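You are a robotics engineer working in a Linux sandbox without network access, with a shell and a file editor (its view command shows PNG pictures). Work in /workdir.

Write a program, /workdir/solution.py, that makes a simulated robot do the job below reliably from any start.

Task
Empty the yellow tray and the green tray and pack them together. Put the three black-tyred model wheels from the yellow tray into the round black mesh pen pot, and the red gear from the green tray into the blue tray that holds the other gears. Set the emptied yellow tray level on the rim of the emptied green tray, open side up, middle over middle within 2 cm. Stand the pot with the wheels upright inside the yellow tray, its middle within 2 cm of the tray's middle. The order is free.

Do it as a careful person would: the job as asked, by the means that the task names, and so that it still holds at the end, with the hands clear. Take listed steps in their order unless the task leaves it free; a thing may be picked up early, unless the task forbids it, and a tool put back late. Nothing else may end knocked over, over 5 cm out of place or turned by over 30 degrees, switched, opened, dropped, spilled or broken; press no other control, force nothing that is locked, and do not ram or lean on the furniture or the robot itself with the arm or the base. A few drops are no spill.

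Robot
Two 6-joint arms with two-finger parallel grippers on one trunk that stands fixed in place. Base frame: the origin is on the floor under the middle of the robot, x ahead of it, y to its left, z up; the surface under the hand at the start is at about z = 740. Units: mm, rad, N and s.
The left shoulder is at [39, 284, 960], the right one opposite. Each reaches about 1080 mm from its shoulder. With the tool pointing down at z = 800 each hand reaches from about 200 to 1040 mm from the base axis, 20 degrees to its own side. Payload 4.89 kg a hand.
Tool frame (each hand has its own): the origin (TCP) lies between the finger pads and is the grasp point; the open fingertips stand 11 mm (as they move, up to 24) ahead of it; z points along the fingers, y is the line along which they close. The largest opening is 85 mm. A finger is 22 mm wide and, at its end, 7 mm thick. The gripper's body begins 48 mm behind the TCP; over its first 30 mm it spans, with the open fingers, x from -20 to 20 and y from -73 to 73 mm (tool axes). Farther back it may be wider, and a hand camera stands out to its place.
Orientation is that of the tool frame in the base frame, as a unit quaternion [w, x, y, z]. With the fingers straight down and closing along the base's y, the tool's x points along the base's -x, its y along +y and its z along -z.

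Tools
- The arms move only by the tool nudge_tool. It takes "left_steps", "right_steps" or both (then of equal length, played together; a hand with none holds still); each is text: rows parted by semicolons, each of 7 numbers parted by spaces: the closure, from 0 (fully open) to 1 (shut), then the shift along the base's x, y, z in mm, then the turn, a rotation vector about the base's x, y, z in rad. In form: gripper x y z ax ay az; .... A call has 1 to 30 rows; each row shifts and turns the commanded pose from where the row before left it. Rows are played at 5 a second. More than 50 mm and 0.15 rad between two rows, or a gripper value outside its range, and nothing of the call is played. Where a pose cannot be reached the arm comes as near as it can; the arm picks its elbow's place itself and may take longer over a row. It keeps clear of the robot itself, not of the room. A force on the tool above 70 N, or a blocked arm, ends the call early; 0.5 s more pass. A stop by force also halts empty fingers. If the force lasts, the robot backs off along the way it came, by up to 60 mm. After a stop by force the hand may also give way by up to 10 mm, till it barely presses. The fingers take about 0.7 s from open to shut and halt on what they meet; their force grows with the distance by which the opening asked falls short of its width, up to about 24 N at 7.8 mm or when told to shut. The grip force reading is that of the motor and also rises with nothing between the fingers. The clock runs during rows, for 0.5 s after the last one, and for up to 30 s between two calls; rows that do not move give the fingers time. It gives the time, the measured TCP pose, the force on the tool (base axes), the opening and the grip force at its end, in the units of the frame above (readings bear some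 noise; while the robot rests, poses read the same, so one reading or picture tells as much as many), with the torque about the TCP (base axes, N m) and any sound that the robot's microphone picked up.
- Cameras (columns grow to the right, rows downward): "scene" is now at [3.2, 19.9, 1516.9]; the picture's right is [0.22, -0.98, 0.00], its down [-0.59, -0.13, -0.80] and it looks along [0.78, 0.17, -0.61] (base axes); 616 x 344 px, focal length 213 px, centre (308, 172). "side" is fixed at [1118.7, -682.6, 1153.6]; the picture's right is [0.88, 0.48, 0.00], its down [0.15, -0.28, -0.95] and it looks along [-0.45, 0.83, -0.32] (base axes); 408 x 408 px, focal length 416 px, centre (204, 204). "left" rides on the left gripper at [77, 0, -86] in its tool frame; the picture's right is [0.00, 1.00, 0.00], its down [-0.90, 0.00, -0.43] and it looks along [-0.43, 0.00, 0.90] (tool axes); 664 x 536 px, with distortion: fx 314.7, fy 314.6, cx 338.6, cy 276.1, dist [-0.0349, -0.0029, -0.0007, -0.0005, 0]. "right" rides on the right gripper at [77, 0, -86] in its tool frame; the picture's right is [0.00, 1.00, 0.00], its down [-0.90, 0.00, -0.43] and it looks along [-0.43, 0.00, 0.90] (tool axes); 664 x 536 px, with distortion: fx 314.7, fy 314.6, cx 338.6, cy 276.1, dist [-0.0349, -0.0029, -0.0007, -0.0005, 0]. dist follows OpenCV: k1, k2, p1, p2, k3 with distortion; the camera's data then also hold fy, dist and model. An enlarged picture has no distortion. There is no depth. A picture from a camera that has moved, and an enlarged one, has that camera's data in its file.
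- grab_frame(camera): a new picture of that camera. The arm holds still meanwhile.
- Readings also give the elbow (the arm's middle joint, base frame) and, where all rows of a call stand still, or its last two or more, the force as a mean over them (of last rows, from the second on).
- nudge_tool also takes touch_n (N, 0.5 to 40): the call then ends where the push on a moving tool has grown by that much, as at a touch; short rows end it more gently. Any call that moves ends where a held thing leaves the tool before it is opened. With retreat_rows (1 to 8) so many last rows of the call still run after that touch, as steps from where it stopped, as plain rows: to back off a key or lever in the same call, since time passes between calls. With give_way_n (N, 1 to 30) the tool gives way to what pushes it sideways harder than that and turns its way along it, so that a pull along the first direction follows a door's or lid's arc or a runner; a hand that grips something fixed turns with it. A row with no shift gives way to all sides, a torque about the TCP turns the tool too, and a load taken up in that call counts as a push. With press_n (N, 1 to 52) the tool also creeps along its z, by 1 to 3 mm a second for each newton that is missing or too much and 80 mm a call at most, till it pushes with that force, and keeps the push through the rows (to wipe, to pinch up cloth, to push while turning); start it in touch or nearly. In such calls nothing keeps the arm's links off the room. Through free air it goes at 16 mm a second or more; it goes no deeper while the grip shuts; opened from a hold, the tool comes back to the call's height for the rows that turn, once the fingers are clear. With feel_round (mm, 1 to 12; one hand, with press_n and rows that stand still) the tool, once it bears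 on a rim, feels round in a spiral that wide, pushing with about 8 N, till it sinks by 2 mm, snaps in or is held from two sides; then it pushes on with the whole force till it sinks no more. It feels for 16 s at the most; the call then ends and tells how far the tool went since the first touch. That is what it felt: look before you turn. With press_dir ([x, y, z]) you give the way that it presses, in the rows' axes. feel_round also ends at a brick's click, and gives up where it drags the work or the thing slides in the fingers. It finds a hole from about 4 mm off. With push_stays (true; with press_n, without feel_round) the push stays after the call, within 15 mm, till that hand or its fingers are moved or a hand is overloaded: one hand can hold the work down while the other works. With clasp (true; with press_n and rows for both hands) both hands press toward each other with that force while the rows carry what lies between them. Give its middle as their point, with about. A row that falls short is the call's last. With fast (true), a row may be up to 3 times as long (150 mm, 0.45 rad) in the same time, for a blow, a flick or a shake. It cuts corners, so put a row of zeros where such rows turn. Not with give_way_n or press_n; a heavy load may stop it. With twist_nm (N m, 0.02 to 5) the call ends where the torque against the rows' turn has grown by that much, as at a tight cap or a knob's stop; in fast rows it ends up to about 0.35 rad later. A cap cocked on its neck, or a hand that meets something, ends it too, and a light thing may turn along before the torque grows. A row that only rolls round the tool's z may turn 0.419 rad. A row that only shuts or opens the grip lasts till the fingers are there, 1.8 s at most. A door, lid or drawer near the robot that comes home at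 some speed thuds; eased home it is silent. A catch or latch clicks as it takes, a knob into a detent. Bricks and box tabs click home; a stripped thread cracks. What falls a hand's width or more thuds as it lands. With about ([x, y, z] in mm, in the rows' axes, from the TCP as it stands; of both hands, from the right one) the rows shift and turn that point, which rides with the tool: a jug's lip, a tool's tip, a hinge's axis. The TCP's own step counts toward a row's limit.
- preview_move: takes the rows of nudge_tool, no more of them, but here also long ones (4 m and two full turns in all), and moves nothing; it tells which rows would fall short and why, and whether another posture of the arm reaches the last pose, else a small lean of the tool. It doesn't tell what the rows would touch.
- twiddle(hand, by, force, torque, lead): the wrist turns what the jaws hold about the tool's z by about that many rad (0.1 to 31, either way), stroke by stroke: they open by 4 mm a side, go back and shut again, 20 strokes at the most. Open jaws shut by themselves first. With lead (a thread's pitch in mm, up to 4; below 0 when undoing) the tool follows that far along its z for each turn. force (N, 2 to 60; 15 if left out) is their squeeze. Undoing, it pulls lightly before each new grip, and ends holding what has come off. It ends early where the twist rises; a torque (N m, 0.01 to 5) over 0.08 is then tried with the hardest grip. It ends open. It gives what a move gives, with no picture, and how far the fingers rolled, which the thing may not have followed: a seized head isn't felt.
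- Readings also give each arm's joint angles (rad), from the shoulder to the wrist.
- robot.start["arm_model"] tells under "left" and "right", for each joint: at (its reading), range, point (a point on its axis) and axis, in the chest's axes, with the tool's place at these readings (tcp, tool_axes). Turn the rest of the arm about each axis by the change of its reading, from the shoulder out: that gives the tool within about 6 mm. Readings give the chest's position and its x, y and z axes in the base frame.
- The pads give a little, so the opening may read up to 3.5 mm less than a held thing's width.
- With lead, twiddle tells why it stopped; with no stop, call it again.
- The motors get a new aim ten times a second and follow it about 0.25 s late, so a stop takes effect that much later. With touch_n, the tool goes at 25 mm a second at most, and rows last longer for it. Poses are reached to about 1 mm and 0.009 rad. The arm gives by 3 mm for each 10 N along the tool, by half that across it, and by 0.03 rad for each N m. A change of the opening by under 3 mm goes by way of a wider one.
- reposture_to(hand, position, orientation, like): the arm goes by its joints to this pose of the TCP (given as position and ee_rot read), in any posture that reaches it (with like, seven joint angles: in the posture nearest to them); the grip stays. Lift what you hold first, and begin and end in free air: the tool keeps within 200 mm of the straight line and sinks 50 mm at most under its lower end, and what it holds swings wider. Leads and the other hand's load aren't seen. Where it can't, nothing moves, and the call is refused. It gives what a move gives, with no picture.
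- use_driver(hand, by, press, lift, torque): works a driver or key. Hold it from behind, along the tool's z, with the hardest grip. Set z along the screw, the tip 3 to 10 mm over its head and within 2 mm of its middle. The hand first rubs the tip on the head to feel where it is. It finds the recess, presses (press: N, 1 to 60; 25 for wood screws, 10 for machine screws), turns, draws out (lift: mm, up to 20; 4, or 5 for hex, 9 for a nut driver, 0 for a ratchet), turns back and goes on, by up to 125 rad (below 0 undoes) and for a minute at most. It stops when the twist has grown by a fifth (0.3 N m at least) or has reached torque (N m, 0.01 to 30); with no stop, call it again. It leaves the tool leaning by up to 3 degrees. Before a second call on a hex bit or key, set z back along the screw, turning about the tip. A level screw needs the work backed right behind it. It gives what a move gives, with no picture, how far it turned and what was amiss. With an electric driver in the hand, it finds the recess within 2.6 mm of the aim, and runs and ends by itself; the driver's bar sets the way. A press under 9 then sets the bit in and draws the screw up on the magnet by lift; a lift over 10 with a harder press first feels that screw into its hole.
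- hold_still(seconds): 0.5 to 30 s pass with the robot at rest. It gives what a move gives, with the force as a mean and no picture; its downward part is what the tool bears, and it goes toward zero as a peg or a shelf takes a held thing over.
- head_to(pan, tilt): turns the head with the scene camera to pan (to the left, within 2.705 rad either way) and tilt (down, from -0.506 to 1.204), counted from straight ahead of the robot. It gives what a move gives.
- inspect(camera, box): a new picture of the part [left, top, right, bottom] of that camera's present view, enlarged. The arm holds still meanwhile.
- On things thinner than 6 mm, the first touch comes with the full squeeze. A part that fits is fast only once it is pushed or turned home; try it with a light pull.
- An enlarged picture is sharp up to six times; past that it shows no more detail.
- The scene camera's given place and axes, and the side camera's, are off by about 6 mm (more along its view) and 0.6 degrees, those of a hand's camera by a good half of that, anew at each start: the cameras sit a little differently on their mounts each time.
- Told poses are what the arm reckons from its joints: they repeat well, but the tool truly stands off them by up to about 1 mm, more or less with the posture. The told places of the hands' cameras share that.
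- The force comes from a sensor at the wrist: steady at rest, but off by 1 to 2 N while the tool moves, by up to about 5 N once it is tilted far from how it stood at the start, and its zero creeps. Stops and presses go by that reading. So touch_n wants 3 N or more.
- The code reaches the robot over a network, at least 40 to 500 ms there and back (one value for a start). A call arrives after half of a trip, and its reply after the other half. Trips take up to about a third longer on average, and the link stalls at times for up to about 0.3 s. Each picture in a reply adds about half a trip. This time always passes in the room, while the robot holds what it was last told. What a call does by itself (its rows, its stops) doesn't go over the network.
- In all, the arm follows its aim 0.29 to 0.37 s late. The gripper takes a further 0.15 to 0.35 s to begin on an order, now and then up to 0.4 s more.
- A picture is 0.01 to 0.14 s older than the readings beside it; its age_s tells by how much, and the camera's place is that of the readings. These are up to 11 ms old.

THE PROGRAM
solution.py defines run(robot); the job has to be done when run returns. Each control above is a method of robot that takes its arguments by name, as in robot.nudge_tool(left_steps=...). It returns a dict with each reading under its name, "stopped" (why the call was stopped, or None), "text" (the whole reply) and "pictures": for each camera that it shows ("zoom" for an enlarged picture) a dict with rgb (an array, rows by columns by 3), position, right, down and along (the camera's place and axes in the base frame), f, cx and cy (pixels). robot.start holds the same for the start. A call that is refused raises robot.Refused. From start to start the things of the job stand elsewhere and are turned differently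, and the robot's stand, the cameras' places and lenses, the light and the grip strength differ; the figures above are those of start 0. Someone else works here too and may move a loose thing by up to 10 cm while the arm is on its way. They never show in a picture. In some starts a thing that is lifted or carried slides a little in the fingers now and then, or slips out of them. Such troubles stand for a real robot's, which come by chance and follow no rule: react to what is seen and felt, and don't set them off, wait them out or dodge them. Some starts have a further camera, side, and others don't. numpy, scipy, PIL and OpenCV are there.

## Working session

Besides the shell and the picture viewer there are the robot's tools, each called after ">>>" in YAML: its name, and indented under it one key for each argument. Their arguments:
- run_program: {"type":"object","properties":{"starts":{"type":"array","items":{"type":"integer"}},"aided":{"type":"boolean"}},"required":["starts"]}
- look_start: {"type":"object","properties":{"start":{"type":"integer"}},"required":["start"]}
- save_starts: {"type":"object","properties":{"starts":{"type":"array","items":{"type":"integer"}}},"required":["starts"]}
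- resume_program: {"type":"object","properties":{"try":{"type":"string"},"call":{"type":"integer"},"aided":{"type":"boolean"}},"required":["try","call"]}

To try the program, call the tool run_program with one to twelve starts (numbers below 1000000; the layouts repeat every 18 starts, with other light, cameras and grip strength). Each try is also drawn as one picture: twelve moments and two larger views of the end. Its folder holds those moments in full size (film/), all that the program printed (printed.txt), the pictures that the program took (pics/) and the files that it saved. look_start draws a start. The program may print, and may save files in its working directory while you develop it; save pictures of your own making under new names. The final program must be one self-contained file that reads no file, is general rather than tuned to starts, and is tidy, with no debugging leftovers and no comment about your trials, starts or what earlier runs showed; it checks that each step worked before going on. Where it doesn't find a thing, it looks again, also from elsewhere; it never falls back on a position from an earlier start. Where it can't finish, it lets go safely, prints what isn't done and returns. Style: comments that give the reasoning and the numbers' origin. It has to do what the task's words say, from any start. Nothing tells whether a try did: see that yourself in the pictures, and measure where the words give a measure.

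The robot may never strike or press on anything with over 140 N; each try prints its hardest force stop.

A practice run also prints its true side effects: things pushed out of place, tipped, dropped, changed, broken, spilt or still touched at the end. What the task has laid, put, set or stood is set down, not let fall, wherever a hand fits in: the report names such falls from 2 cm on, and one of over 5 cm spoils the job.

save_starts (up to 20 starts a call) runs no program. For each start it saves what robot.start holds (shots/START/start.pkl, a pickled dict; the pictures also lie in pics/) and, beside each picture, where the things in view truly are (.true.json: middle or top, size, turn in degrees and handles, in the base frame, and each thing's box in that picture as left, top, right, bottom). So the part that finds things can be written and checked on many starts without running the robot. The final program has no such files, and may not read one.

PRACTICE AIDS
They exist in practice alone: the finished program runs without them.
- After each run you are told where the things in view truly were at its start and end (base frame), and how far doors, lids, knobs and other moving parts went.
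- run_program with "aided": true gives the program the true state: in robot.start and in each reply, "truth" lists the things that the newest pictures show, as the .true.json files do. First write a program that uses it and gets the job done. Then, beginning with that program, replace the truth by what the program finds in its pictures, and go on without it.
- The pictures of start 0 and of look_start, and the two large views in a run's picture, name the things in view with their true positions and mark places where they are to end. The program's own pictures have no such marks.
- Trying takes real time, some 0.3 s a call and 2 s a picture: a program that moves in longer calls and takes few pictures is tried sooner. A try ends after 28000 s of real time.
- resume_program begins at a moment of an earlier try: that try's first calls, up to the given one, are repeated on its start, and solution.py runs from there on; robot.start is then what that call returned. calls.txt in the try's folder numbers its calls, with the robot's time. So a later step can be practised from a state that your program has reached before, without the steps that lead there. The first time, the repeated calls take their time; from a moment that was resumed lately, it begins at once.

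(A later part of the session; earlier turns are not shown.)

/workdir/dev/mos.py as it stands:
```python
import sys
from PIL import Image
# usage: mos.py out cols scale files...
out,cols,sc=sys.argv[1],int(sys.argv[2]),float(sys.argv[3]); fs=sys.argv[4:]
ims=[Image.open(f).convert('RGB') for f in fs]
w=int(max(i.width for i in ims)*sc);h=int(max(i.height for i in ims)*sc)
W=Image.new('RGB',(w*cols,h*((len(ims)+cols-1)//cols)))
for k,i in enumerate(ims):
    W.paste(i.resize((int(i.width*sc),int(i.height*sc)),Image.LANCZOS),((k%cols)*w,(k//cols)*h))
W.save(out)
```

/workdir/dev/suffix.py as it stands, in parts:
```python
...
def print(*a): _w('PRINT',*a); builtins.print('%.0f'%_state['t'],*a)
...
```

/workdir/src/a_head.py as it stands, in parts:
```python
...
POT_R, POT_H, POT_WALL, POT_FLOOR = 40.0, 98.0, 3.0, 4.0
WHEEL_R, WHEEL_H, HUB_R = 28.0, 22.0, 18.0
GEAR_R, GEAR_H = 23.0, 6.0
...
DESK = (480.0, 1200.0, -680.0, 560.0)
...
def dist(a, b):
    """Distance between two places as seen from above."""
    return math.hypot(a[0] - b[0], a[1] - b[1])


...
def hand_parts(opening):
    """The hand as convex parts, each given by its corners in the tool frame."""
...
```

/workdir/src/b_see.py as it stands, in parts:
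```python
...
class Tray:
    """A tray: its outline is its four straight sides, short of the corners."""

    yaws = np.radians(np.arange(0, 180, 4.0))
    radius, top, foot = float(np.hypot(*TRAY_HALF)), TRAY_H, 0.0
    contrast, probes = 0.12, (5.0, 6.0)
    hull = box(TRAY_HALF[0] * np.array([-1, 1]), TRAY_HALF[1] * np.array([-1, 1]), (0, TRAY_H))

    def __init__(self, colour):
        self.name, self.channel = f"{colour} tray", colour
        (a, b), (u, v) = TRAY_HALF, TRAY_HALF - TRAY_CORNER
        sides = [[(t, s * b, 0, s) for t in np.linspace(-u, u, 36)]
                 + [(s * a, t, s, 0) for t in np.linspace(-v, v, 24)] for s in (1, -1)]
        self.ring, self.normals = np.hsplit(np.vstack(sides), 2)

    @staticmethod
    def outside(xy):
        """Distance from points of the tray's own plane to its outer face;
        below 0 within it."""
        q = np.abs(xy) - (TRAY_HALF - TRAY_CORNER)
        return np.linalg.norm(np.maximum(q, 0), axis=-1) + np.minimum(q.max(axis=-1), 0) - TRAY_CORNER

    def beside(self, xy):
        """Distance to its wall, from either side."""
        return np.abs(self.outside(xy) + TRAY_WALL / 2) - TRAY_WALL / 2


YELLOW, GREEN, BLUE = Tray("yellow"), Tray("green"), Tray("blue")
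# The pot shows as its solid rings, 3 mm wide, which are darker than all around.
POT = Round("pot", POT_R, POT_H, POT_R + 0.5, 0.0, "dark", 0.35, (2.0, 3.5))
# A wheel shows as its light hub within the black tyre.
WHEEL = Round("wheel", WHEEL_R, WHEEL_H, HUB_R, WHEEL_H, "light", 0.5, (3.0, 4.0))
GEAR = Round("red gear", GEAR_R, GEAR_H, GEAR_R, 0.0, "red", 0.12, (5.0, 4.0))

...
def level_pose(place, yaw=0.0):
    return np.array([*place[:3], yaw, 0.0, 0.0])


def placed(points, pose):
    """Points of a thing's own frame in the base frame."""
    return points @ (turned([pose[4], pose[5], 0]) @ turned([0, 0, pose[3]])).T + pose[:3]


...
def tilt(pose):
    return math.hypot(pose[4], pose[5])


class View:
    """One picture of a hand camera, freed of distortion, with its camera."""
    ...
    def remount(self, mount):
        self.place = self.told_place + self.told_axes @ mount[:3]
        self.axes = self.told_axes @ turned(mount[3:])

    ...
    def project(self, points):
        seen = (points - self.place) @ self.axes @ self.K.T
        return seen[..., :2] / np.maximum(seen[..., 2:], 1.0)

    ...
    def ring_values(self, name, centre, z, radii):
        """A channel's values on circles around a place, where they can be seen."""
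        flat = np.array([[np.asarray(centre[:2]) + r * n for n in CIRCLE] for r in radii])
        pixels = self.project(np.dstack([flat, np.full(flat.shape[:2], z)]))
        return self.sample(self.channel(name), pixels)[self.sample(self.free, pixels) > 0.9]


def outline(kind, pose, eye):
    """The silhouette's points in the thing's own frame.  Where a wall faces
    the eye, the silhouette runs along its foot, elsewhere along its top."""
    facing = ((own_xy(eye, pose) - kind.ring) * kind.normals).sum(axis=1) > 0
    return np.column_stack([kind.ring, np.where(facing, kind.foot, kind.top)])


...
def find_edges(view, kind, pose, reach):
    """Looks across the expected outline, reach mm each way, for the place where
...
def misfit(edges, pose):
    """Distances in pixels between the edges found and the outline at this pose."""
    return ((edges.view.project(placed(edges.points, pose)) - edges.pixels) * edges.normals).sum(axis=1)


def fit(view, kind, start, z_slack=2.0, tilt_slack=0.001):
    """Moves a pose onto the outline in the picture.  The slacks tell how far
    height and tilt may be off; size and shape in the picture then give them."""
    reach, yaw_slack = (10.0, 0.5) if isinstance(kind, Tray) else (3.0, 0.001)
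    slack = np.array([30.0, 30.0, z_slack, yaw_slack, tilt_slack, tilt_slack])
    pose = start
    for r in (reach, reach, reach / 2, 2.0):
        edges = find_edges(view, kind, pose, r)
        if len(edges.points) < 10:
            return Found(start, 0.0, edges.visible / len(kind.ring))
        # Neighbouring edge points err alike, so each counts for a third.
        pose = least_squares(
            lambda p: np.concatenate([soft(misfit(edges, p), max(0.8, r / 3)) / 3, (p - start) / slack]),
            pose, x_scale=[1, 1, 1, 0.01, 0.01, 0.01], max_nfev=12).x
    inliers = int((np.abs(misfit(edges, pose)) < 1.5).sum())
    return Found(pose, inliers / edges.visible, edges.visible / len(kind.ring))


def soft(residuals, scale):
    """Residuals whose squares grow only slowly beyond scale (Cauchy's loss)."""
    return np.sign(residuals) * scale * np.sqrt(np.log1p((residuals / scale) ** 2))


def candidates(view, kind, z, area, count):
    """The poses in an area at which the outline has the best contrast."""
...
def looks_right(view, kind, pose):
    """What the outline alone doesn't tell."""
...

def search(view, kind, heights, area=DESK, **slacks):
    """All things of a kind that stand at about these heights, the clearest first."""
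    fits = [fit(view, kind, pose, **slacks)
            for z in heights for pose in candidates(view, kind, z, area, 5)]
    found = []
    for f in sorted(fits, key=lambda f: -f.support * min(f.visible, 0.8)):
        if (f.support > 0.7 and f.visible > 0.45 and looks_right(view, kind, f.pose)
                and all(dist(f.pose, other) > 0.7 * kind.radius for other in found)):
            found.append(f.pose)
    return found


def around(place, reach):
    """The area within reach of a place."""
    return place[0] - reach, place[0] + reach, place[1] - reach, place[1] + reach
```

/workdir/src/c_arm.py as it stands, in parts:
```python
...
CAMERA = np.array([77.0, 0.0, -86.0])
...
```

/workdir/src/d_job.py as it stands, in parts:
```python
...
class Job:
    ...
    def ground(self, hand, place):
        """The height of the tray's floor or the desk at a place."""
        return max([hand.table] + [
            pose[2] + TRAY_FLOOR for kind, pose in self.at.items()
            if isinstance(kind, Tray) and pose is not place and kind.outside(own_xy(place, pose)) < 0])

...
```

View /workdir/dev/m.png

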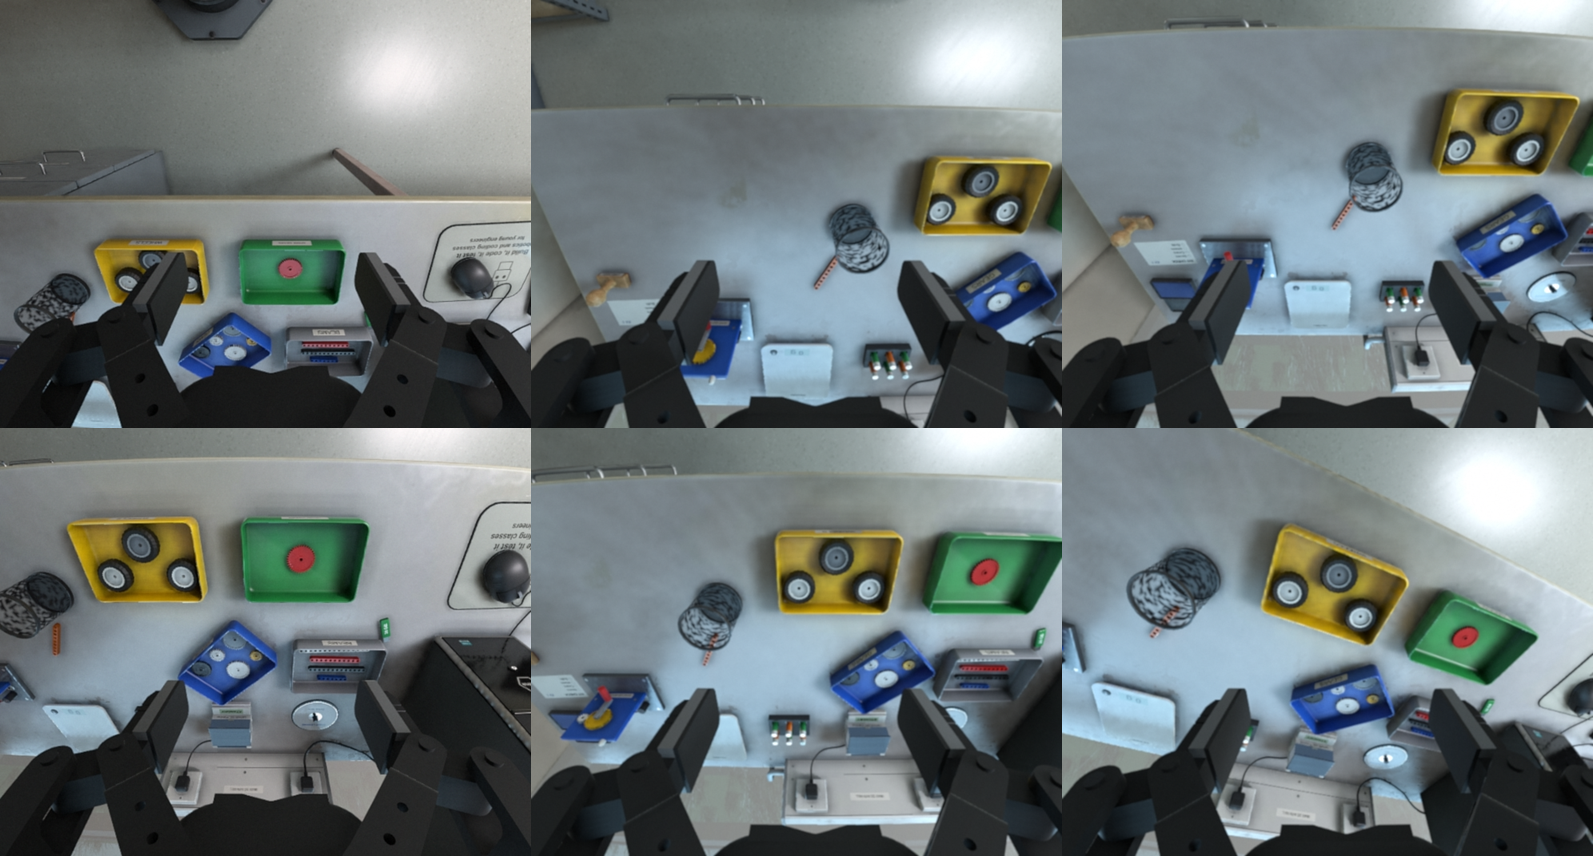

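```bash
cd /workdir && cat runs/009_start0/pics/003_right.json; cat > dev/lib.py <<'EOF'
import sys,pickle,glob,json,time
from PIL import Image
exec(open('/workdir/src/a_head.py').read()+open('/workdir/src/b_see.py').read()+open('/workdir/src/c_arm.py').read()+open('/workdir/src/d_job.py').read())
def loadpic(stem):
    j=json.load(open(stem+'.json')); j['rgb']=np.array(Image.open(stem+'.png').convert('RGB')); return j
def toolpose(pic):
    # tool axes from camera axes
    C=np.array([pic['right'],pic['down'],pic['along']],float).T
    a=math.atan2(0.43,0.90)
    Ct=np.array([[0,1,0],[-math.cos(a),0,-math.sin(a)],[-math.sin(a),0,math.cos(a)]]).T
    R=C@Ct.T
    return np.array(pic['position'])-R@CAMERA,R
def loadview(stem,w=85.3,mount=np.zeros(6)):
    pic=loadpic(stem); p,R=toolpose(pic)
    return View(pic,mount,[q@R.T+p for q in hand_parts(w)])
def draw(v,items,out,scale=2,crop=None):
    im=np.clip(v.rgb*(0.5+0.5*v.free[...,None]),0,255).astype(np.uint8)
    im=cv2.resize(im,None,fx=scale,fy=scale,interpolation=cv2.INTER_CUBIC)
    for kind,pose in items:
        for p in v.project(placed(outline(kind,pose,v.place),pose)): cv2.circle(im,(int((p[0]+.5)*scale),int((p[1]+.5)*scale)),1,(255,0,255),-1)
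        e=find_edges(v,kind,pose,2.0)
        for p in e.pixels: cv2.circle(im,(int((p[0]+.5)*scale),int((p[1]+.5)*scale)),1,(0,255,255),-1)
    if crop: im=im[crop[1]*scale:crop[3]*scale,crop[0]*scale:crop[2]*scale]
    Image.fromarray(im).save(out)
EOF
cat > /tmp/t.py <<'EOF'
exec(open('/workdir/dev/lib.py').read())
for s in ('003_right','007_left','011_right'):
    v=loadview('runs/009_start0/pics/'+s)
    for z in (740,780):
        for c in candidates(v,YELLOW,z,DESK,5):
            f=fit(v,YELLOW,c); print(s,c.round(2),f.pose.round(2),f.support,f.visible)
v=loadview('runs/009_start0/pics/007_left')
draw(v,[(YELLOW,level_pose([740,-10,740],math.pi/2)),(GREEN,level_pose([740,250,740],math.pi/2))],'dev/m.png',3,(50,50,550,300))
EOF
python3 /tmp/t.py
```

```text
{"position": [607.3, -278.6, 1169.6], "right": [0.0014, 1.0, 0.0025], "down": [0.7983, -0.0027, 0.6023], "along": [0.6023, 0.0011, -0.7983], "f": 314.7, "cx": 338.6, "cy": 276.1, "fy": 314.6, "dist": [-0.0349, -0.0029, -0.0007, -0.0005, 0], "model": "radial", "age_s": 0.05}003_right [741.    -5.   740.     1.54   0.     0.  ] [740.9   -2.23 738.9    1.57  -0.     0.  ] 0.5338983050847458 0.9833333333333333
003_right [741.    71.5  740.     1.54   0.     0.  ] [741.46  68.16 739.55   1.59   0.     0.  ] 0.4090909090909091 0.7333333333333333
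003_right [718.5  -18.5  780.     1.61   0.     0.  ] [716.08 -19.44 780.07   1.57   0.    -0.  ] 0.5094339622641509 0.8833333333333333
007_left [741.    -5.   740.     1.54   0.     0.  ] [742.51  -8.65 738.92   1.57   0.     0.  ] 0.4 1.0
007_left [ 6.825e+02 -5.000e-01  7.800e+02  0.000e+00  0.000e+00  0.000e+00] [685.02  -1.18 780.01  -0.    -0.    -0.  ] 0.36666666666666664 1.0
007_left [ 7.635e+02 -5.000e-01  7.800e+02  0.000e+00  0.000e+00  0.000e+00] [ 7.6716e+02 -1.5800e+00  7.8001e+02 -1.0000e-02  0.0000e+00  0.0000e+00] 0.3416666666666667 1.0
011_right [741.    -5.   740.     1.54   0.     0.  ] [739.72  -7.21 737.75   1.56  -0.     0.  ] 0.825 1.0
011_right [714.   -23.   780.     1.54   0.     0.  ] [714.92 -23.28 780.     1.57  -0.     0.  ] 0.45 1.0
```

View /workdir/dev/m.png

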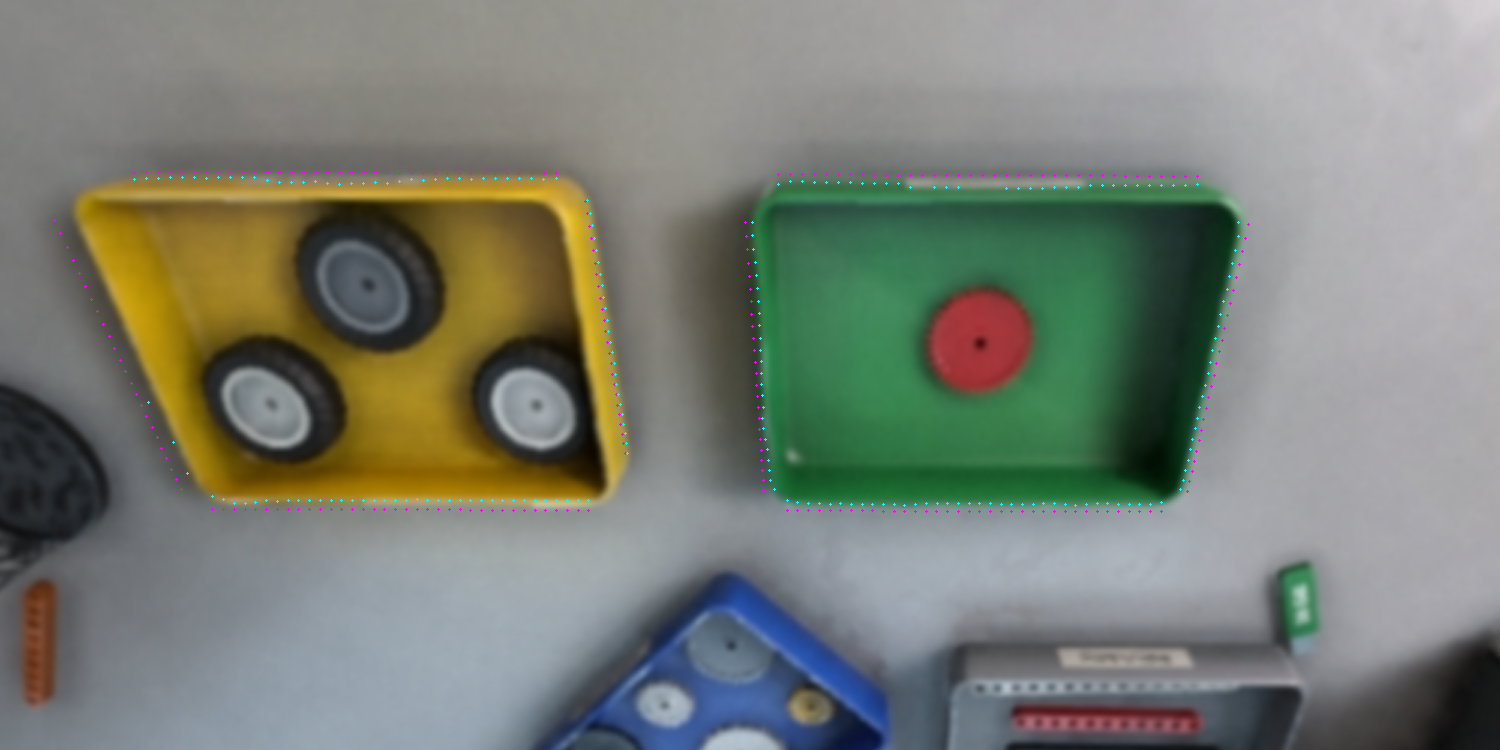

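```bash
cd /workdir && cat > /tmp/t.py <<'EOF'
exec(open('/workdir/dev/lib.py').read())
truth=[(YELLOW,level_pose([740,-10,740],math.pi/2)),(GREEN,level_pose([740,250,740],math.pi/2)),(BLUE,level_pose([968,105,740],-math.pi/4)),
 (WHEEL,level_pose([714,-10,744])),(WHEEL,level_pose([766,-70,744])),(WHEEL,level_pose([766,50,744])),(GEAR,level_pose([740,250,744])),(POT,level_pose([802,-217,740]))]
for side in ('left','right'):
    stems=sorted(s[:-4] for s in glob.glob(f'runs/009_start0/pics/*_{side}.png'))[:9]
    V=[loadview(s) for s in stems]
    names=[(k,l) for k in (YELLOW,GREEN,BLUE,POT,WHEEL,GEAR) for l in ((0,1) if k is not WHEEL else (1,))]
    for usef in (0,1):
        x=np.zeros(7+len(names))
        for v in V: v.remount(x[:6]); v.K0=getattr(v,'K0',v.K.copy()); v.K=v.K0.copy()
        for reach in (7,4,3):
            E=[]
            for v in V:
                for k,p in truth:
                    try: e=find_edges(v,k,p,reach if isinstance(k,Tray) else min(reach,4))
                    except Exception as ex: continue
                    if len(e.points)>20: E.append((k,p,e))
            def res(x,raw=False):
                out=[]
                for v in V:
                    v.remount(x[:6]); v.K=v.K0.copy(); v.K[0,0]*=1+x[6]*usef; v.K[1,1]*=1+x[6]*usef
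                for k,p,e in E:
                    top=(e.points[:,2]>k.top-1)
                    b=np.where(top,x[7+names.index((k,1))],x[7+names.index((k,0))] if k is not WHEEL else 0)
                    out.append(misfit(e,p)+b)
                r=np.concatenate(out)
                return r if raw else np.concatenate([soft(r,0.8),x[6:]*0.01])
            x=least_squares(res,x,x_scale=[1]*3+[.003]*4+[1]*len(names)).x; r=res(x,True)
        print(side,'mount',x[:3].round(1),np.degrees(x[3:6]).round(2),'f',x[6].round(4),'rms',np.median(abs(r)).round(3),{k.name[:4]+str(l):round(b,2) for (k,l),b in zip(names,x[7:])})
EOF
python3 /tmp/t.py
```

```text
left mount [-0.9  5.2 -7.3] [ 0.13 -0.04 -0.09] f 0.0 rms 0.369 {'yell0': np.float64(-2.16), 'yell1': np.float64(-0.11), 'gree0': np.float64(-2.88), 'gree1': np.float64(-0.49), 'blue0': np.float64(-2.32), 'blue1': np.float64(-0.43), 'pot0': np.float64(-0.96), 'pot1': np.float64(0.11), 'whee1': np.float64(0.31), 'red 0': np.float64(-1.84), 'red 1': np.float64(0.06)}
left mount [-1.1  5.2 -6.6] [ 0.13 -0.01 -0.1 ] f -0.0022 rms 0.361 {'yell0': np.float64(-2.17), 'yell1': np.float64(-0.1), 'gree0': np.float64(-2.85), 'gree1': np.float64(-0.51), 'blue0': np.float64(-2.31), 'blue1': np.float64(-0.36), 'pot0': np.float64(-1.01), 'pot1': np.float64(0.14), 'whee1': np.float64(0.31), 'red 0': np.float64(-1.79), 'red 1': np.float64(0.03)}
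right mount [-3.6  2.1  2.9] [ 0.07  0.09 -0.09] f -0.0 rms 0.326 {'yell0': np.float64(-2.65), 'yell1': np.float64(-0.96), 'gree0': np.float64(-2.9), 'gree1': np.float64(-0.86), 'blue0': np.float64(-1.03), 'blue1': np.float64(-0.31), 'pot0': np.float64(-0.34), 'pot1': np.float64(-0.15), 'whee1': np.float64(0.52), 'red 0': np.float64(-1.78), 'red 1': np.float64(0.22)}
right mount [-3.6  2.1  3.3] [ 0.07  0.08 -0.09] f -0.0011 rms 0.324 {'yell0': np.float64(-2.64), 'yell1': np.float64(-0.98), 'gree0': np.float64(-2.89), 'gree1': np.float64(-0.86), 'blue0': np.float64(-1.05), 'blue1': np.float64(-0.28), 'pot0': np.float64(-0.33), 'pot1': np.float64(-0.14), 'whee1': np.float64(0.52), 'red 0': np.float64(-1.79), 'red 1': np.float64(0.22)}
```

```bash
cd /workdir && cat >> dev/lib.py <<'EOF'
NAMES={'model wheel':WHEEL,'pen pot':POT,'wheels tray':YELLOW,'spare gears tray':GREEN,'gears tray':BLUE,'thirty-six-tooth gear':GEAR}
def truths(T):
    T=T['things'] if isinstance(T,dict) else T
    o=[]
    for t in T:
        k=NAMES.get(t['name'])
        if k:
            c=t.get('centre',t.get('top'))
            z=t['foot_top_z'][0] if t.get('foot_top_z') else 740
            if all(dist(c,p)>5 for kk,p in o if kk is k): o.append((k,level_pose([c[0],c[1],z],math.radians(t['yaw']))))
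    return o
def hid(p,R,w): return [q@R.T+p for q in hand_parts(w)]
def datasets():
    for f in sorted(glob.glob('/workdir/runs/007*/data.pkl')):
        D=pickle.load(open(f,'rb'))
        T=truths([t for d in D for t in (d['truth']['things'] if isinstance(d['truth'],dict) else d['truth'])])
        for side in ('left','right'):
            yield f[14:-9]+side,[View(d['pic'],np.zeros(6),hid(d['p'],d['R'],d['w'])) for d in D if d['side']==side],T
    T=truths([t for f in glob.glob('/workdir/shots/0/pics/*.true.json') for t in json.load(open(f))['things']])
    for side in ('left','right'):
        yield '009'+side,[loadview(s[:-4]) for s in sorted(glob.glob(f'/workdir/runs/009_start0/pics/*_{side}.png'))[:9]],T
def shots():
    for d in sorted(glob.glob('/workdir/shots/*'),key=lambda s:int(s.split('/')[-1])):
        st=pickle.load(open(d+'/start.pkl','rb'))
        T=truths([t for f in glob.glob(d+'/pics/*.true.json') for t in json.load(open(f))['things']])
        for h in ('left','right'):
            q=st[h+'_ee_rot']; R=Rotation.from_quat([*q[1:],q[0]]).as_matrix()
            yield d[9:]+h,[View(st['pictures'][h],np.zeros(6),hid(np.array(st[h+'_position']),R,85.3))],T
EOF
cat > /tmp/t.py <<'EOF'
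exec(open('/workdir/dev/lib.py').read())
for tag,V,truth in datasets():
    truth=[(k,p) for k,p in truth if k is not GEAR or p[0]<850]
    kinds=(YELLOW,GREEN,BLUE,POT,WHEEL,GEAR)
    x=np.zeros(9+3*len(kinds))
    for reach in (7,4,4):
        E=[]
        for v in V:
            for k,p in truth:
                try: e=find_edges(v,k,p,reach if isinstance(k,Tray) else min(reach,4))
                except Exception as ex: continue
                if len(e.points)>20:
                    idx=[np.argmin(np.linalg.norm(k.ring-q[:2],axis=1)) for q in e.points]
                    E.append((k,p,e,k.normals[idx]))
        def res(x,raw=False):
            out=[]
            for v in V: v.remount(x[:6])
            for k,p,e,n in E:
                top=(e.points[:,2]>k.top-1); a,b,c=x[9+3*kinds.index(k):][:3]
                pts=e.points.copy(); pts[:,:2]+=n*np.where(top,a,b)[:,None]; pts[:,2]+=np.where(top,0,c)
                out.append(misfit(e._replace(points=pts),p+np.r_[x[6:9],0,0,0]))
            r=np.concatenate(out)
            return r if raw else np.concatenate([soft(r,0.8),x[6:]*0.1])
        x=least_squares(res,x,x_scale=[1]*3+[.003]*3+[1]*(len(x)-6),max_nfev=15).x; r=res(x,True)
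    print(tag,len(V),'mount',x[:3].round(1),np.degrees(x[3:6]).round(2),'off',x[6:9].round(1),'med',np.median(abs(r)).round(2)); print('    ',*[k.name[:4]+str(x[9+3*i:12+3*i].round(1).tolist()) for i,k in enumerate(kinds)])
EOF
time python3 /tmp/t.py
```

```text
007_start11left 5 mount [ 4.2 -2.2  5.7] [-0.62  0.06 -0.08] off [-0.7 -0.3 -0.3] med 0.22
     yell[0.2, -0.4, 6.7] gree[-0.4, -1.0, 10.3] blue[0.4, -2.0, 4.1] pot[0.9, -0.4, 2.4] whee[0.6, 0.0, -0.0] red [0.1, 0.1, 5.9]
007_start11right 6 mount [-2.  -0.5  2.3] [-0.02  0.22 -0.3 ] off [ 0.4 -1.3 -2.8] med 0.32
     yell[-0.0, 0.1, 8.1] gree[-1.6, -2.9, 3.2] blue[1.6, -1.1, 5.5] pot[0.6, -0.4, 1.9] whee[0.2, 0.0, -0.0] red [0.4, -0.4, 6.5]
007_start15left 5 mount [ 1.2  3.2 -5. ] [0.23 0.02 0.25] off [-0.8 -0.6 -0.2] med 0.27
     yell[-0.2, -0.5, 6.7] gree[-0.4, -0.5, 18.3] blue[0.4, -1.9, 4.5] pot[0.0, -0.0, -0.0] whee[0.2, -0.0, -0.0] red [0.1, -0.7, 6.2]
007_start15right 6 mount [-1.6 -4.2 -0.1] [-0.67  0.22 -0.61] off [ 0.6 -1.9 -0.8] med 0.3
     yell[-0.2, -1.0, 3.8] gree[-1.6, -1.8, 3.9] blue[-0.7, -2.3, 3.9] pot[0.3, 0.0, 2.4] whee[-0.1, -0.0, -0.0] red [0.3, -0.5, 1.0]
007_start17left 5 mount [-1.3 -0.7 -4.7] [-0.48  0.03  0.01] off [-0.2 -0.7 -2. ] med 0.27
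     yell[-0.0, -0.2, 7.1] gree[-0.4, -1.5, 8.6] blue[-0.4, -1.2, 4.6] pot[0.0, -0.0, -0.0] whee[0.3, -0.0, 0.0] red [0.0, -0.6, 4.9]
007_start17right 6 mount [-3.  -3.2 -5.4] [-0.21  0.11 -0.29] off [ 1.  -0.3 -1.1] med 0.24
     yell[-0.3, 0.0, 7.1] gree[-1.8, -2.5, 2.6] blue[-0.0, -1.6, 4.3] pot[0.4, -1.3, -3.2] whee[0.0, 0.0, 0.0] red [0.6, -0.2, 1.4]
007_start9left 5 mount [-1.1  2.1  0.6] [ 0.13 -0.35 -0.02] off [-0.6  0.   0.4] med 0.22
     yell[0.1, -0.6, 6.4] gree[-0.5, -1.0, 12.8] blue[-0.1, -1.2, 4.3] pot[0.8, -0.2, 2.6] whee[0.4, 0.0, -0.0] red [-0.0, 0.1, 5.6]
007_start9right 6 mount [ 0.1 -1.1 -1.8] [0.2  0.18 0.05] off [-0.5  0.  -1.8] med 0.23
     yell[0.1, -0.0, 8.5] gree[-0.7, -2.5, 3.8] blue[0.8, -2.5, 3.5] pot[0.6, -0.4, 0.8] whee[0.1, 0.0, -0.0] red [0.8, 0.0, 2.0]
009left 9 mount [ 0.2  4.4 -5.3] [ 0.05 -0.15 -0.17] off [ 1.2  0.  -1.7] med 0.26
     yell[0.1, -0.9, 5.8] gree[-0.6, -3.4, 0.2] blue[-0.6, -1.0, 5.6] pot[0.8, -0.1, 2.7] whee[0.3, -0.0, 0.0] red [-0.0, -0.5, 6.5]
009right 8 mount [-3.6  1.9  4.5] [ 0.1   0.13 -0.09] off [ 0.6  0.8 -1.7] med 0.33
     yell[-0.3, -2.2, 2.9] gree[-1.3, -4.1, -1.8] blue[-0.6, -2.3, -0.0] pot[-0.1, 0.5, 2.8] whee[0.5, -0.0, 0.0] red [0.4, -1.6, 2.2]
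real	0m23.089s
user	0m39.845s
sys	0m0.335s
```

```bash
cd /workdir && python3 - <<'EOF'
import re
def sub(f,a,b,cnt=1):
    s=open(f).read(); assert s.count(a)>=1,(f,a); open(f,'w').write(s.replace(a,b) if cnt==0 else s.replace(a,b,cnt))
sub('src/a_head.py','WHEEL_R, WHEEL_H, HUB_R = 28.0, 22.0, 18.0','WHEEL_R, WHEEL_H, HUB_R = 28.0, 22.0, 18.3')
f='src/b_see.py'
sub(f,'''    """A tray: its outline is its four straight sides, short of the corners."""
''','''    """A tray: its outline is its four straight sides, short of the corners.
    Its lower edges are rounded, so its foot shows 7 mm above the ground."""
''')
sub(f,'TRAY_H, 0.0\n','TRAY_H, 7.0\n')
sub(f,'POT_R + 0.5, 0.0,','POT_R + 0.5, 2.5,')
sub(f,'GEAR_R, GEAR_H, GEAR_R, 0.0,','GEAR_R, GEAR_H, GEAR_R, GEAR_H,')
sub(f,'def fit(view, kind, start, z_slack=2.0,','def fit(view, kind, start, z_slack=6.0,')
s=open(f).read()
i=s.index('def search(view'); j=s.index('def around(')
s=s[:i]+'''def search(view, kind, levels, area=DESK, visible=0.45, **slacks):
    """All things of a kind that stand at about these levels, the clearest first."""
    fits = [fit(view, kind, pose, **slacks)
            for z in levels for pose in candidates(view, kind, z, area, 5)]
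    found = []
    for f in sorted(fits, key=lambda f: -f.support * min(f.visible, 0.8)):
        if (f.support > 0.7 and f.visible > visible and looks_right(view, kind, f.pose)
                and all(dist(f.pose, other) > 0.7 * kind.radius for other in found)):
            found.append(f.pose)
    return found


def settled(view, kind, pose, levels):
    """Half a pixel of blur changes a thing's size, and so its fitted height, by
    several mm.  A level thing within 11 mm of a level where it can stand is
    therefore slid onto that level along the line of sight."""
    z = min(levels, key=lambda level: abs(level - pose[2]))
    if abs(z - pose[2]) > 11 or tilt(pose) > 0.01:
        return pose
    ray = pose[:3] + [0, 0, kind.top] - view.place
    return level_pose(pose[:3] + ray * (z - pose[2]) / ray[2], pose[3])


'''+s[j:]
open(f,'w').write(s)
EOF
cat > dev/evalsee.py <<'EOF'
exec(open('/workdir/dev/lib.py').read())
import collections
from multiprocessing import Pool
def one(a):
    tag,v,T=a; out=[]
    for kind in KK:
        z=744 if kind in (WHEEL,GEAR) else 740
        levels=[z]+([780] if kind is YELLOW else [784] if kind is POT else [])
        F=[settled(v,kind,p,levels) for p in search(v,kind,levels)]
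        tt=[p for k,p in T if k.name==kind.name and (kind is not GEAR or p[0]<850)]
        for i,f in enumerate(F):
            r=fit(v,kind,f)
            near=[t for t in tt if dist(f,t)<18]
            if not near: out.append(('FALSE',tag,kind.name,i,f[:4].round(0).tolist(),round(r.support,2),round(r.visible,2)))
            else: out.append(('ok',kind.name,r.support,f[2]-z,r.pose[2]-z))
        for t in tt:
            if not any(dist(f,t)<18 for f in F):
                f=fit(v,kind,t)
                if f.visible>0.6: out.append(('MISS',tag,kind.name,t[:3].tolist(),round(f.support,2),round(f.visible,2),looks_right(v,kind,f.pose)))
    return out
KK=[dict(y=YELLOW,g=GREEN,b=BLUE,p=POT,w=WHEEL,r=GEAR)[c] for c in sys.argv[1]]
A=[(tag+str(i),v,T) for tag,V,T in itertools.chain(datasets(),shots()) for i,v in enumerate(V)]
def idx(i): return one(A[i])
cv2.setNumThreads(0)
R=[r for i in range(len(A)) for r in idx(i)]
for r in R:
    if r[0]!='ok': print(*r)
for k in KK:
    a=np.array([r[2:] for r in R if r[0]=='ok' and r[1]==k.name]); print(k.name,len(a),'support',np.percentile(a[:,0],[0,5,25,50]).round(2),'dz',np.percentile(a[:,1],[0,100]).round(1),np.percentile(a[:,2],[0,5,50,95,100]).round(1))
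EOF
nproc; export OMP_NUM_THREADS=1 OPENBLAS_NUM_THREADS=1; time (for k in y g b p wr; do python3 dev/evalsee.py $k > /tmp/ev_$k.txt 2>&1 & done; wait); for k in y g b p wr; do tail -22 /tmp/ev_$k.txt; done
```

```text
2
MISS 007_start11right5 yellow tray [740.0, -10.0, 740.0] 0.67 0.98 True
MISS 009left1 yellow tray [740.0, -10.0, 740.0] 0.64 1.0 True
FALSE 009left5 yellow tray 1 [650.0, 38.0, 795.0, 3.0] 0.74 0.62
FALSE 009left8 yellow tray 0 [718.0, 21.0, 740.0, -0.0] 0.81 0.49
MISS shots/6right0 yellow tray [690.0, -10.0, 740.0] 0.61 0.93 True
MISS shots/17left0 yellow tray [690.0, 40.0, 740.0] 0.68 1.0 True
MISS shots/1024right0 yellow tray [690.0, -10.0, 740.0] 0.62 0.68 True
yellow tray 116 support [0.71 0.8  0.86 0.94] dz [0. 0.] [-10.1  -9.2  -4.2   1.6   5.2]
MISS shots/1034left0 green tray [790.0, 250.0, 740.0] 0.71 1.0 True
green tray 90 support [0.7  0.78 0.85 0.87] dz [-13.4   0. ] [-16.6 -10.8  -4.2   0.8   5.3]
MISS shots/1027left0 blue tray [969.0, 128.0, 740.0] 0.77 0.62 True
FALSE shots/1030right0 blue tray 1 [1018.0, -517.0, 740.0, 3.0] 0.67 0.51
blue tray 81 support [0.7  0.77 0.88 0.97] dz [0. 0.] [-10.2  -7.8  -1.    2.8   6.9]
real	2m48.459s
user	3m51.825s
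sys	0m28.423s
```

```bash
cd /workdir && cat /tmp/ev_p.txt /tmp/ev_wr.txt; free -m; jobs
```

```text
               total        used        free      shared  buff/cache   available
Mem:            3984         334        3648          13         219        3649
Swap:              0           0           0
```

```bash
cd /workdir && export OMP_NUM_THREADS=1 OPENBLAS_NUM_THREADS=1; python3 - <<'EOF'
s=open('dev/evalsee.py').read()
s=s.replace("A=[(tag","A=((tag").replace("enumerate(V)]\ndef idx(i): return one(A[i])","enumerate(V))").replace("R=[r for i in range(len(A)) for r in idx(i)]","R=[r for a in A for r in one(a)]")
open('dev/evalsee.py','w').write(s)
EOF
cat > /tmp/t.py <<'EOF'
exec(open('/workdir/dev/lib.py').read())
outs=[]
for tag,V,T in itertools.chain(datasets(),shots()):
    for i,v in enumerate(V):
        if tag+str(i) in ('009left1','007_start11right5','shots/17left0','009left8','shots/6right0','009left5'):
            t=[p for k,p in T if k is YELLOW][0]; f=fit(v,YELLOW,t); c=v.project(t[:3]+[0,0,20]).astype(int)
            print(tag,i,f)
            x0,y0=np.clip(c[0]-130,0,400),np.clip(c[1]-90,0,350)
            draw(v,[(YELLOW,f.pose)],f'/tmp/o{len(outs)}.png',2,(x0,y0,x0+260,y0+180)); outs.append(1)
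EOF
python3 /tmp/t.py; python3 dev/mos.py dev/m.png 3 1 /tmp/o[0-5].png;  (for k in p wr; do python3 dev/evalsee.py $k > /tmp/ev_$k.txt 2>&1 & done; wait); cat /tmp/ev_p.txt /tmp/ev_wr.txt
```

```text
007_start11right 5 Found(pose=array([ 7.36658123e+02, -1.06901470e+01,  7.35721356e+02, -1.58922507e+00,
        2.01936581e-05, -2.29113647e-05]), support=0.6694915254237288, visible=0.9833333333333333)
009left 1 Found(pose=array([ 7.42536250e+02, -9.35443448e+00,  7.30032362e+02, -1.57000875e+00,
        5.78326417e-07,  2.95057578e-06]), support=0.6416666666666667, visible=1.0)
009left 5 Found(pose=array([ 7.42646616e+02, -1.02455739e+01,  7.30667292e+02, -1.57204376e+00,
       -2.12892225e-05,  5.10786234e-05]), support=0.9666666666666667, visible=1.0)
009left 8 Found(pose=array([ 7.47512253e+02, -9.37832422e+00,  7.39851618e+02, -1.57652489e+00,
        5.02915966e-07,  2.35760713e-07]), support=0.9782608695652174, visible=0.38333333333333336)
shots/6right 0 Found(pose=array([ 6.87206138e+02, -1.06350410e+01,  7.31942419e+02, -1.56965619e+00,
       -1.25677412e-05,  2.41933035e-05]), support=0.6071428571428571, visible=0.9333333333333333)
shots/17left 0 Found(pose=array([ 6.90619862e+02,  3.85831283e+01,  7.31408490e+02, -1.56725897e+00,
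       -7.62575515e-06,  1.28998379e-05]), support=0.675, visible=1.0)
FALSE 007_start11right0 pot 1 [863.0, -106.0, 784.0, 0.0] 0.73 0.61
FALSE 007_start15left1 pot 0 [829.0, -81.0, 740.0, 0.0] 0.73 0.46
FALSE 007_start17right0 pot 1 [734.0, 111.0, 740.0, 0.0] 0.82 0.53
FALSE 007_start17right0 pot 2 [725.0, 76.0, 784.0, -0.0] 0.7 0.46
FALSE 007_start9left0 pot 1 [665.0, -130.0, 784.0, -0.0] 0.92 0.51
FALSE 007_start9right5 pot 1 [481.0, -120.0, 740.0, 0.0] 0.78 0.56
FALSE 009left0 pot 1 [725.0, 569.0, 784.0, -0.0] 0.71 0.47
FALSE 009left5 pot 0 [793.0, -197.0, 740.0, 0.0] 0.95 0.78
FALSE 009left5 pot 1 [1147.0, -79.0, 740.0, 0.0] 0.71 0.47
MISS 009left5 pot [802.0, -217.0, 740.0] 0.26 0.74 True
FALSE 009right0 pot 1 [760.0, 32.0, 784.0, -0.0] 0.63 0.6
FALSE 009right4 pot 0 [522.0, 19.0, 740.0, -0.0] 0.88 0.46
FALSE shots/0left0 pot 1 [725.0, 569.0, 784.0, -0.0] 0.71 0.47
FALSE shots/0right0 pot 1 [760.0, 32.0, 784.0, -0.0] 0.63 0.6
MISS shots/4left0 pot [726.0, -171.0, 740.0] 0.68 0.65 True
FALSE shots/8right0 pot 1 [986.0, -122.0, 740.0, 0.0] 0.79 0.47
FALSE shots/11right0 pot 1 [735.0, -0.0, 740.0, 0.0] 0.69 0.72
FALSE shots/12right0 pot 1 [738.0, 43.0, 740.0, -0.0] 0.75 0.82
FALSE shots/1023left0 pot 1 [825.0, -384.0, 784.0, -0.0] 0.77 0.49
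FALSE shots/1028right0 pot 1 [865.0, 229.0, 784.0, 0.0] 0.75 0.61
pot 70 support [0.8  0.83 0.95 1.  ] dz [0. 0.] [-6.3 -3.4  0.8  4.7  5.6]
MISS 007_start11left3 wheel [766.0, 50.0, 744.0] 0.78 1.0 False
MISS 007_start15left3 wheel [816.0, 50.0, 744.0] 0.82 1.0 False
MISS 007_start15right4 red gear [790.0, 250.0, 744.0] 0.68 0.9 True
MISS 007_start17left3 wheel [716.0, 100.0, 744.0] 0.82 1.0 False
MISS 007_start17right5 wheel [716.0, -20.0, 744.0] 0.92 1.0 False
FALSE 007_start9left0 wheel 3 [1031.0, -391.0, 744.0, 0.0] 0.82 0.54
MISS 007_start9left3 wheel [766.0, 100.0, 744.0] 0.83 1.0 False
FALSE 009left0 wheel 3 [823.0, -223.0, 744.0, -0.0] 0.79 0.53
MISS 009right0 wheel [766.0, -70.0, 744.0] 1.0 1.0 False
MISS 009right1 wheel [766.0, -70.0, 744.0] 1.0 1.0 False
MISS 009right7 wheel [766.0, -70.0, 744.0] 1.0 1.0 False
MISS shots/0right0 wheel [766.0, -70.0, 744.0] 1.0 1.0 False
MISS shots/2right0 wheel [664.0, -10.0, 744.0] 1.0 1.0 False
MISS shots/2right0 wheel [716.0, -70.0, 744.0] 1.0 1.0 False
FALSE shots/4left0 wheel 3 [785.0, -254.0, 744.0, -0.0] 0.71 0.94
FALSE shots/4right0 red gear 1 [918.0, 378.0, 744.0, 0.0] 0.73 0.57
FALSE shots/5right0 wheel 3 [1077.0, -45.0, 744.0, 0.0] 0.83 0.67
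MISS shots/15left0 red gear [790.0, 250.0, 744.0] 0.67 1.0 False
MISS shots/16left0 red gear [828.0, 103.0, 744.0] 0.0 1.0 False
MISS shots/1018right0 wheel [766.0, -20.0, 744.0] 1.0 1.0 False
MISS shots/1024right0 wheel [716.0, -70.0, 744.0] 1.0 1.0 False
FALSE shots/1029left0 wheel 2 [1130.0, -105.0, 744.0, -0.0] 0.91 0.64
MISS shots/1030left0 wheel [716.0, 50.0, 744.0] 1.0 1.0 False
FALSE shots/1030right0 red gear 0 [1149.0, -44.0, 744.0, 0.0] 0.83 0.49
wheel 323 support [0.97 1.   1.   1.  ] dz [0. 0.] [-6.7 -4.6  0.4  2.5  3.6]
red gear 92 support [0.72 0.97 1.   1.  ] dz [0. 0.] [-9.1 -5.4 -1.   2.3  5.3]
```

View /workdir/dev/m.png

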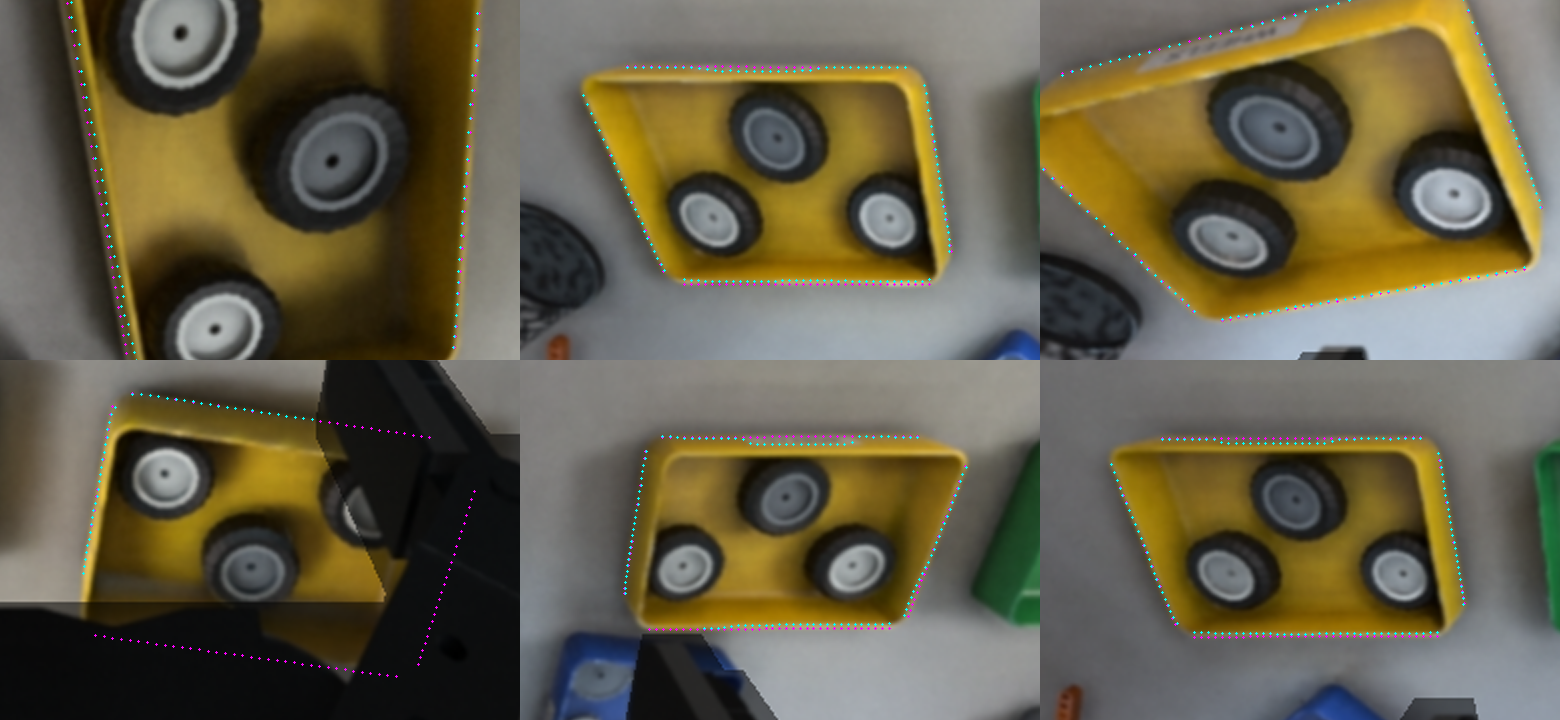

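```bash
cd /workdir && export OMP_NUM_THREADS=1 OPENBLAS_NUM_THREADS=1; cat > /tmp/t.py <<'EOF'
exec(open('/workdir/dev/lib.py').read())
kind={'w':WHEEL,'p':POT}[sys.argv[1]]
rows=[]
def rel(v,p,z,r,q):
    a=v.ring_values('light',p,z,r)
    return (np.exp(np.percentile(a,q))-8)/v.grey if len(a)>15 else np.nan
for tag,V,T in itertools.chain(datasets(),shots()):
    for i,v in enumerate(V):
        tt=[p for k,p in T if k is kind]
        for z in ([744] if kind is WHEEL else [740,784]):
            for c in candidates(v,kind,z,DESK,5):
                f=fit(v,kind,c); p=f.pose
                if f.support>0.7 and f.visible>0.6:
                    ok=any(dist(p,t)<12 and abs(t[2]-p[2])<15 for t in tt); top=p[2]+kind.top
                    if kind is WHEEL: ft=[rel(v,p,top,(21,23,25),50),rel(v,p,top,(21,23,25),80),rel(v,p,top,(8,12,16),20),rel(v,p,top,(16.5,),20),np.median(v.ring_values('blue',p,top,(21,23,25)))]
                    else: ft=[rel(v,p,top,(38.5,),50),rel(v,p,top,(38.5,),85),rel(v,p,top,(32,34),50),rel(v,p,top,(32,34),85),rel(v,p,p[2],(28,33,37),50),rel(v,p,p[2],(28,33,37),80)]+[np.median(v.ring_values(c,p,top,(38.5,))) for c in ('blue','green','yellow')]
                    rows.append([ok,f.support,f.visible,*ft])
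                    if not ok: print(tag,i,p[:3].round(),np.round(rows[-1][1:],2))
a=np.array(rows,float); a=a[a[:,0]>0]; print(len(a)); np.set_printoptions(suppress=True,linewidth=200)
print(np.nanpercentile(a[:,1:],[0,2,10,50,90,98,100],axis=0).round(2))
EOF
(python3 /tmp/t.py w > /tmp/w.txt & python3 /tmp/t.py p > /tmp/p.txt; wait); wc -l /tmp/w.txt /tmp/p.txt;  tail -8 /tmp/w.txt; grep -v '^ *\[' /tmp/w.txt | python3 -c "
import sys,re
for l in sys.stdin:
    m=re.findall(r'\[([^\]]*)\]',l)
    if len(m)==2:
        f=[float(x) for x in m[1].split()]
        if f[2]<0.62 and f[6]<0.08: print(l.strip())
"; tail -42 /tmp/p.txt
```

```text
  35 /tmp/w.txt
  17 /tmp/p.txt
  52 total
320
[[0.78 0.64 0.17 0.21 0.29 0.35 0.  ]
 [1.   0.72 0.23 0.28 0.5  0.6  0.  ]
 [1.   1.   0.25 0.31 0.59 0.69 0.  ]
 [1.   1.   0.31 0.38 0.89 0.96 0.  ]
 [1.   1.   0.38 0.48 1.07 1.16 0.01]
 [1.   1.   0.44 0.69 1.13 1.32 0.01]
 [1.   1.   0.52 1.23 1.24 1.47 0.02]]
007_start11right 1 [ 920. -110.  743.] [0.85 0.64 0.37 0.6  0.71 0.58 0.01]
shots/4left 0 [ 785. -253.  744.] [0.71 0.94 0.39 0.47 0.43 0.45 0.01]
shots/5right 0 [1078.  -63.  744.] [0.72 0.65 0.47 0.53 0.47 0.49 0.02]
shots/5right 0 [1078.  -45.  743.] [0.83 0.67 0.35 0.49 0.47 0.41 0.02]
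shots/6right 0 [707.  42. 744.] [1.   1.   0.33 0.42 1.02 1.07 0.  ]
shots/6right 0 [ 858. -395.  745.] [0.87 0.86 0.53 0.74 0.7  0.64 0.02]
shots/16right 0 [680. 219. 745.] [0.84 0.62 0.51 0.71 1.06 0.94 0.  ]
shots/1024right 0 [922.  60. 745.] [0.71 0.78 0.5  0.67 0.83 0.76 0.07]
shots/1029left 0 [1130. -105.  744.] [0.91 0.64 0.41 0.48 0.49 0.43 0.03]
shots/1034left 0 [809. -60. 744.] [1.   1.   0.3  0.35 0.8  0.8  0.  ]
007_start11right 0 [ 863. -106.  784.] [0.7  0.61 0.78 0.91 0.82 1.04 0.34 0.45 0.01 0.   0.  ]
007_start15left 0 [950.  49. 738.] [0.7  0.65 0.98 1.31 0.95 1.06 0.81 1.15 0.15 0.   0.  ]
shots/11right 0 [735.  -1. 740.] [0.71 0.71 0.36 0.62 0.3  0.47 0.57 1.09 0.   0.   0.2 ]
shots/12right 0 [739.  43. 739.] [0.76 0.82 0.4  0.63 0.31 0.63 0.5  1.05 0.   0.   0.18]
shots/15left 0 [762.  65. 786.] [0.78 0.62 0.87 1.03 0.84 1.05 1.03 1.16 0.14 0.   0.  ]
shots/1020right 0 [710. 236. 739.] [0.84 0.69 0.91 1.09 0.88 0.99 0.48 0.86 0.   0.17 0.  ]
shots/1028right 0 [865. 228. 784.] [0.75 0.61 0.67 0.7  0.65 0.7  0.58 0.69 0.   0.   0.  ]
shots/1032right 0 [641. -91. 785.] [0.71 0.71 0.54 0.83 0.57 0.82 0.75 0.9  0.   0.   0.02]
shots/1034left 0 [ 927. -122.  738.] [0.8  0.61 0.76 0.87 0.68 0.93 0.47 0.6  0.04 0.   0.  ]
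59
[[0.8  0.61 0.28 0.36 0.37 0.53 0.22 0.27 0.   0.   0.  ]
 [0.82 0.62 0.31 0.37 0.38 0.53 0.24 0.28 0.   0.   0.  ]
 [0.85 0.69 0.35 0.41 0.47 0.67 0.27 0.31 0.01 0.   0.  ]
 [1.   1.   0.47 0.57 0.61 0.81 0.36 0.42 0.02 0.   0.  ]
 [1.   1.   0.59 0.74 0.79 1.01 0.49 0.59 0.03 0.   0.  ]
 [1.   1.   0.64 0.8  0.84 1.11 0.55 0.63 0.05 0.   0.  ]
 [1.   1.   0.64 0.82 0.89 1.12 0.55 0.64 0.05 0.   0.  ]]
```

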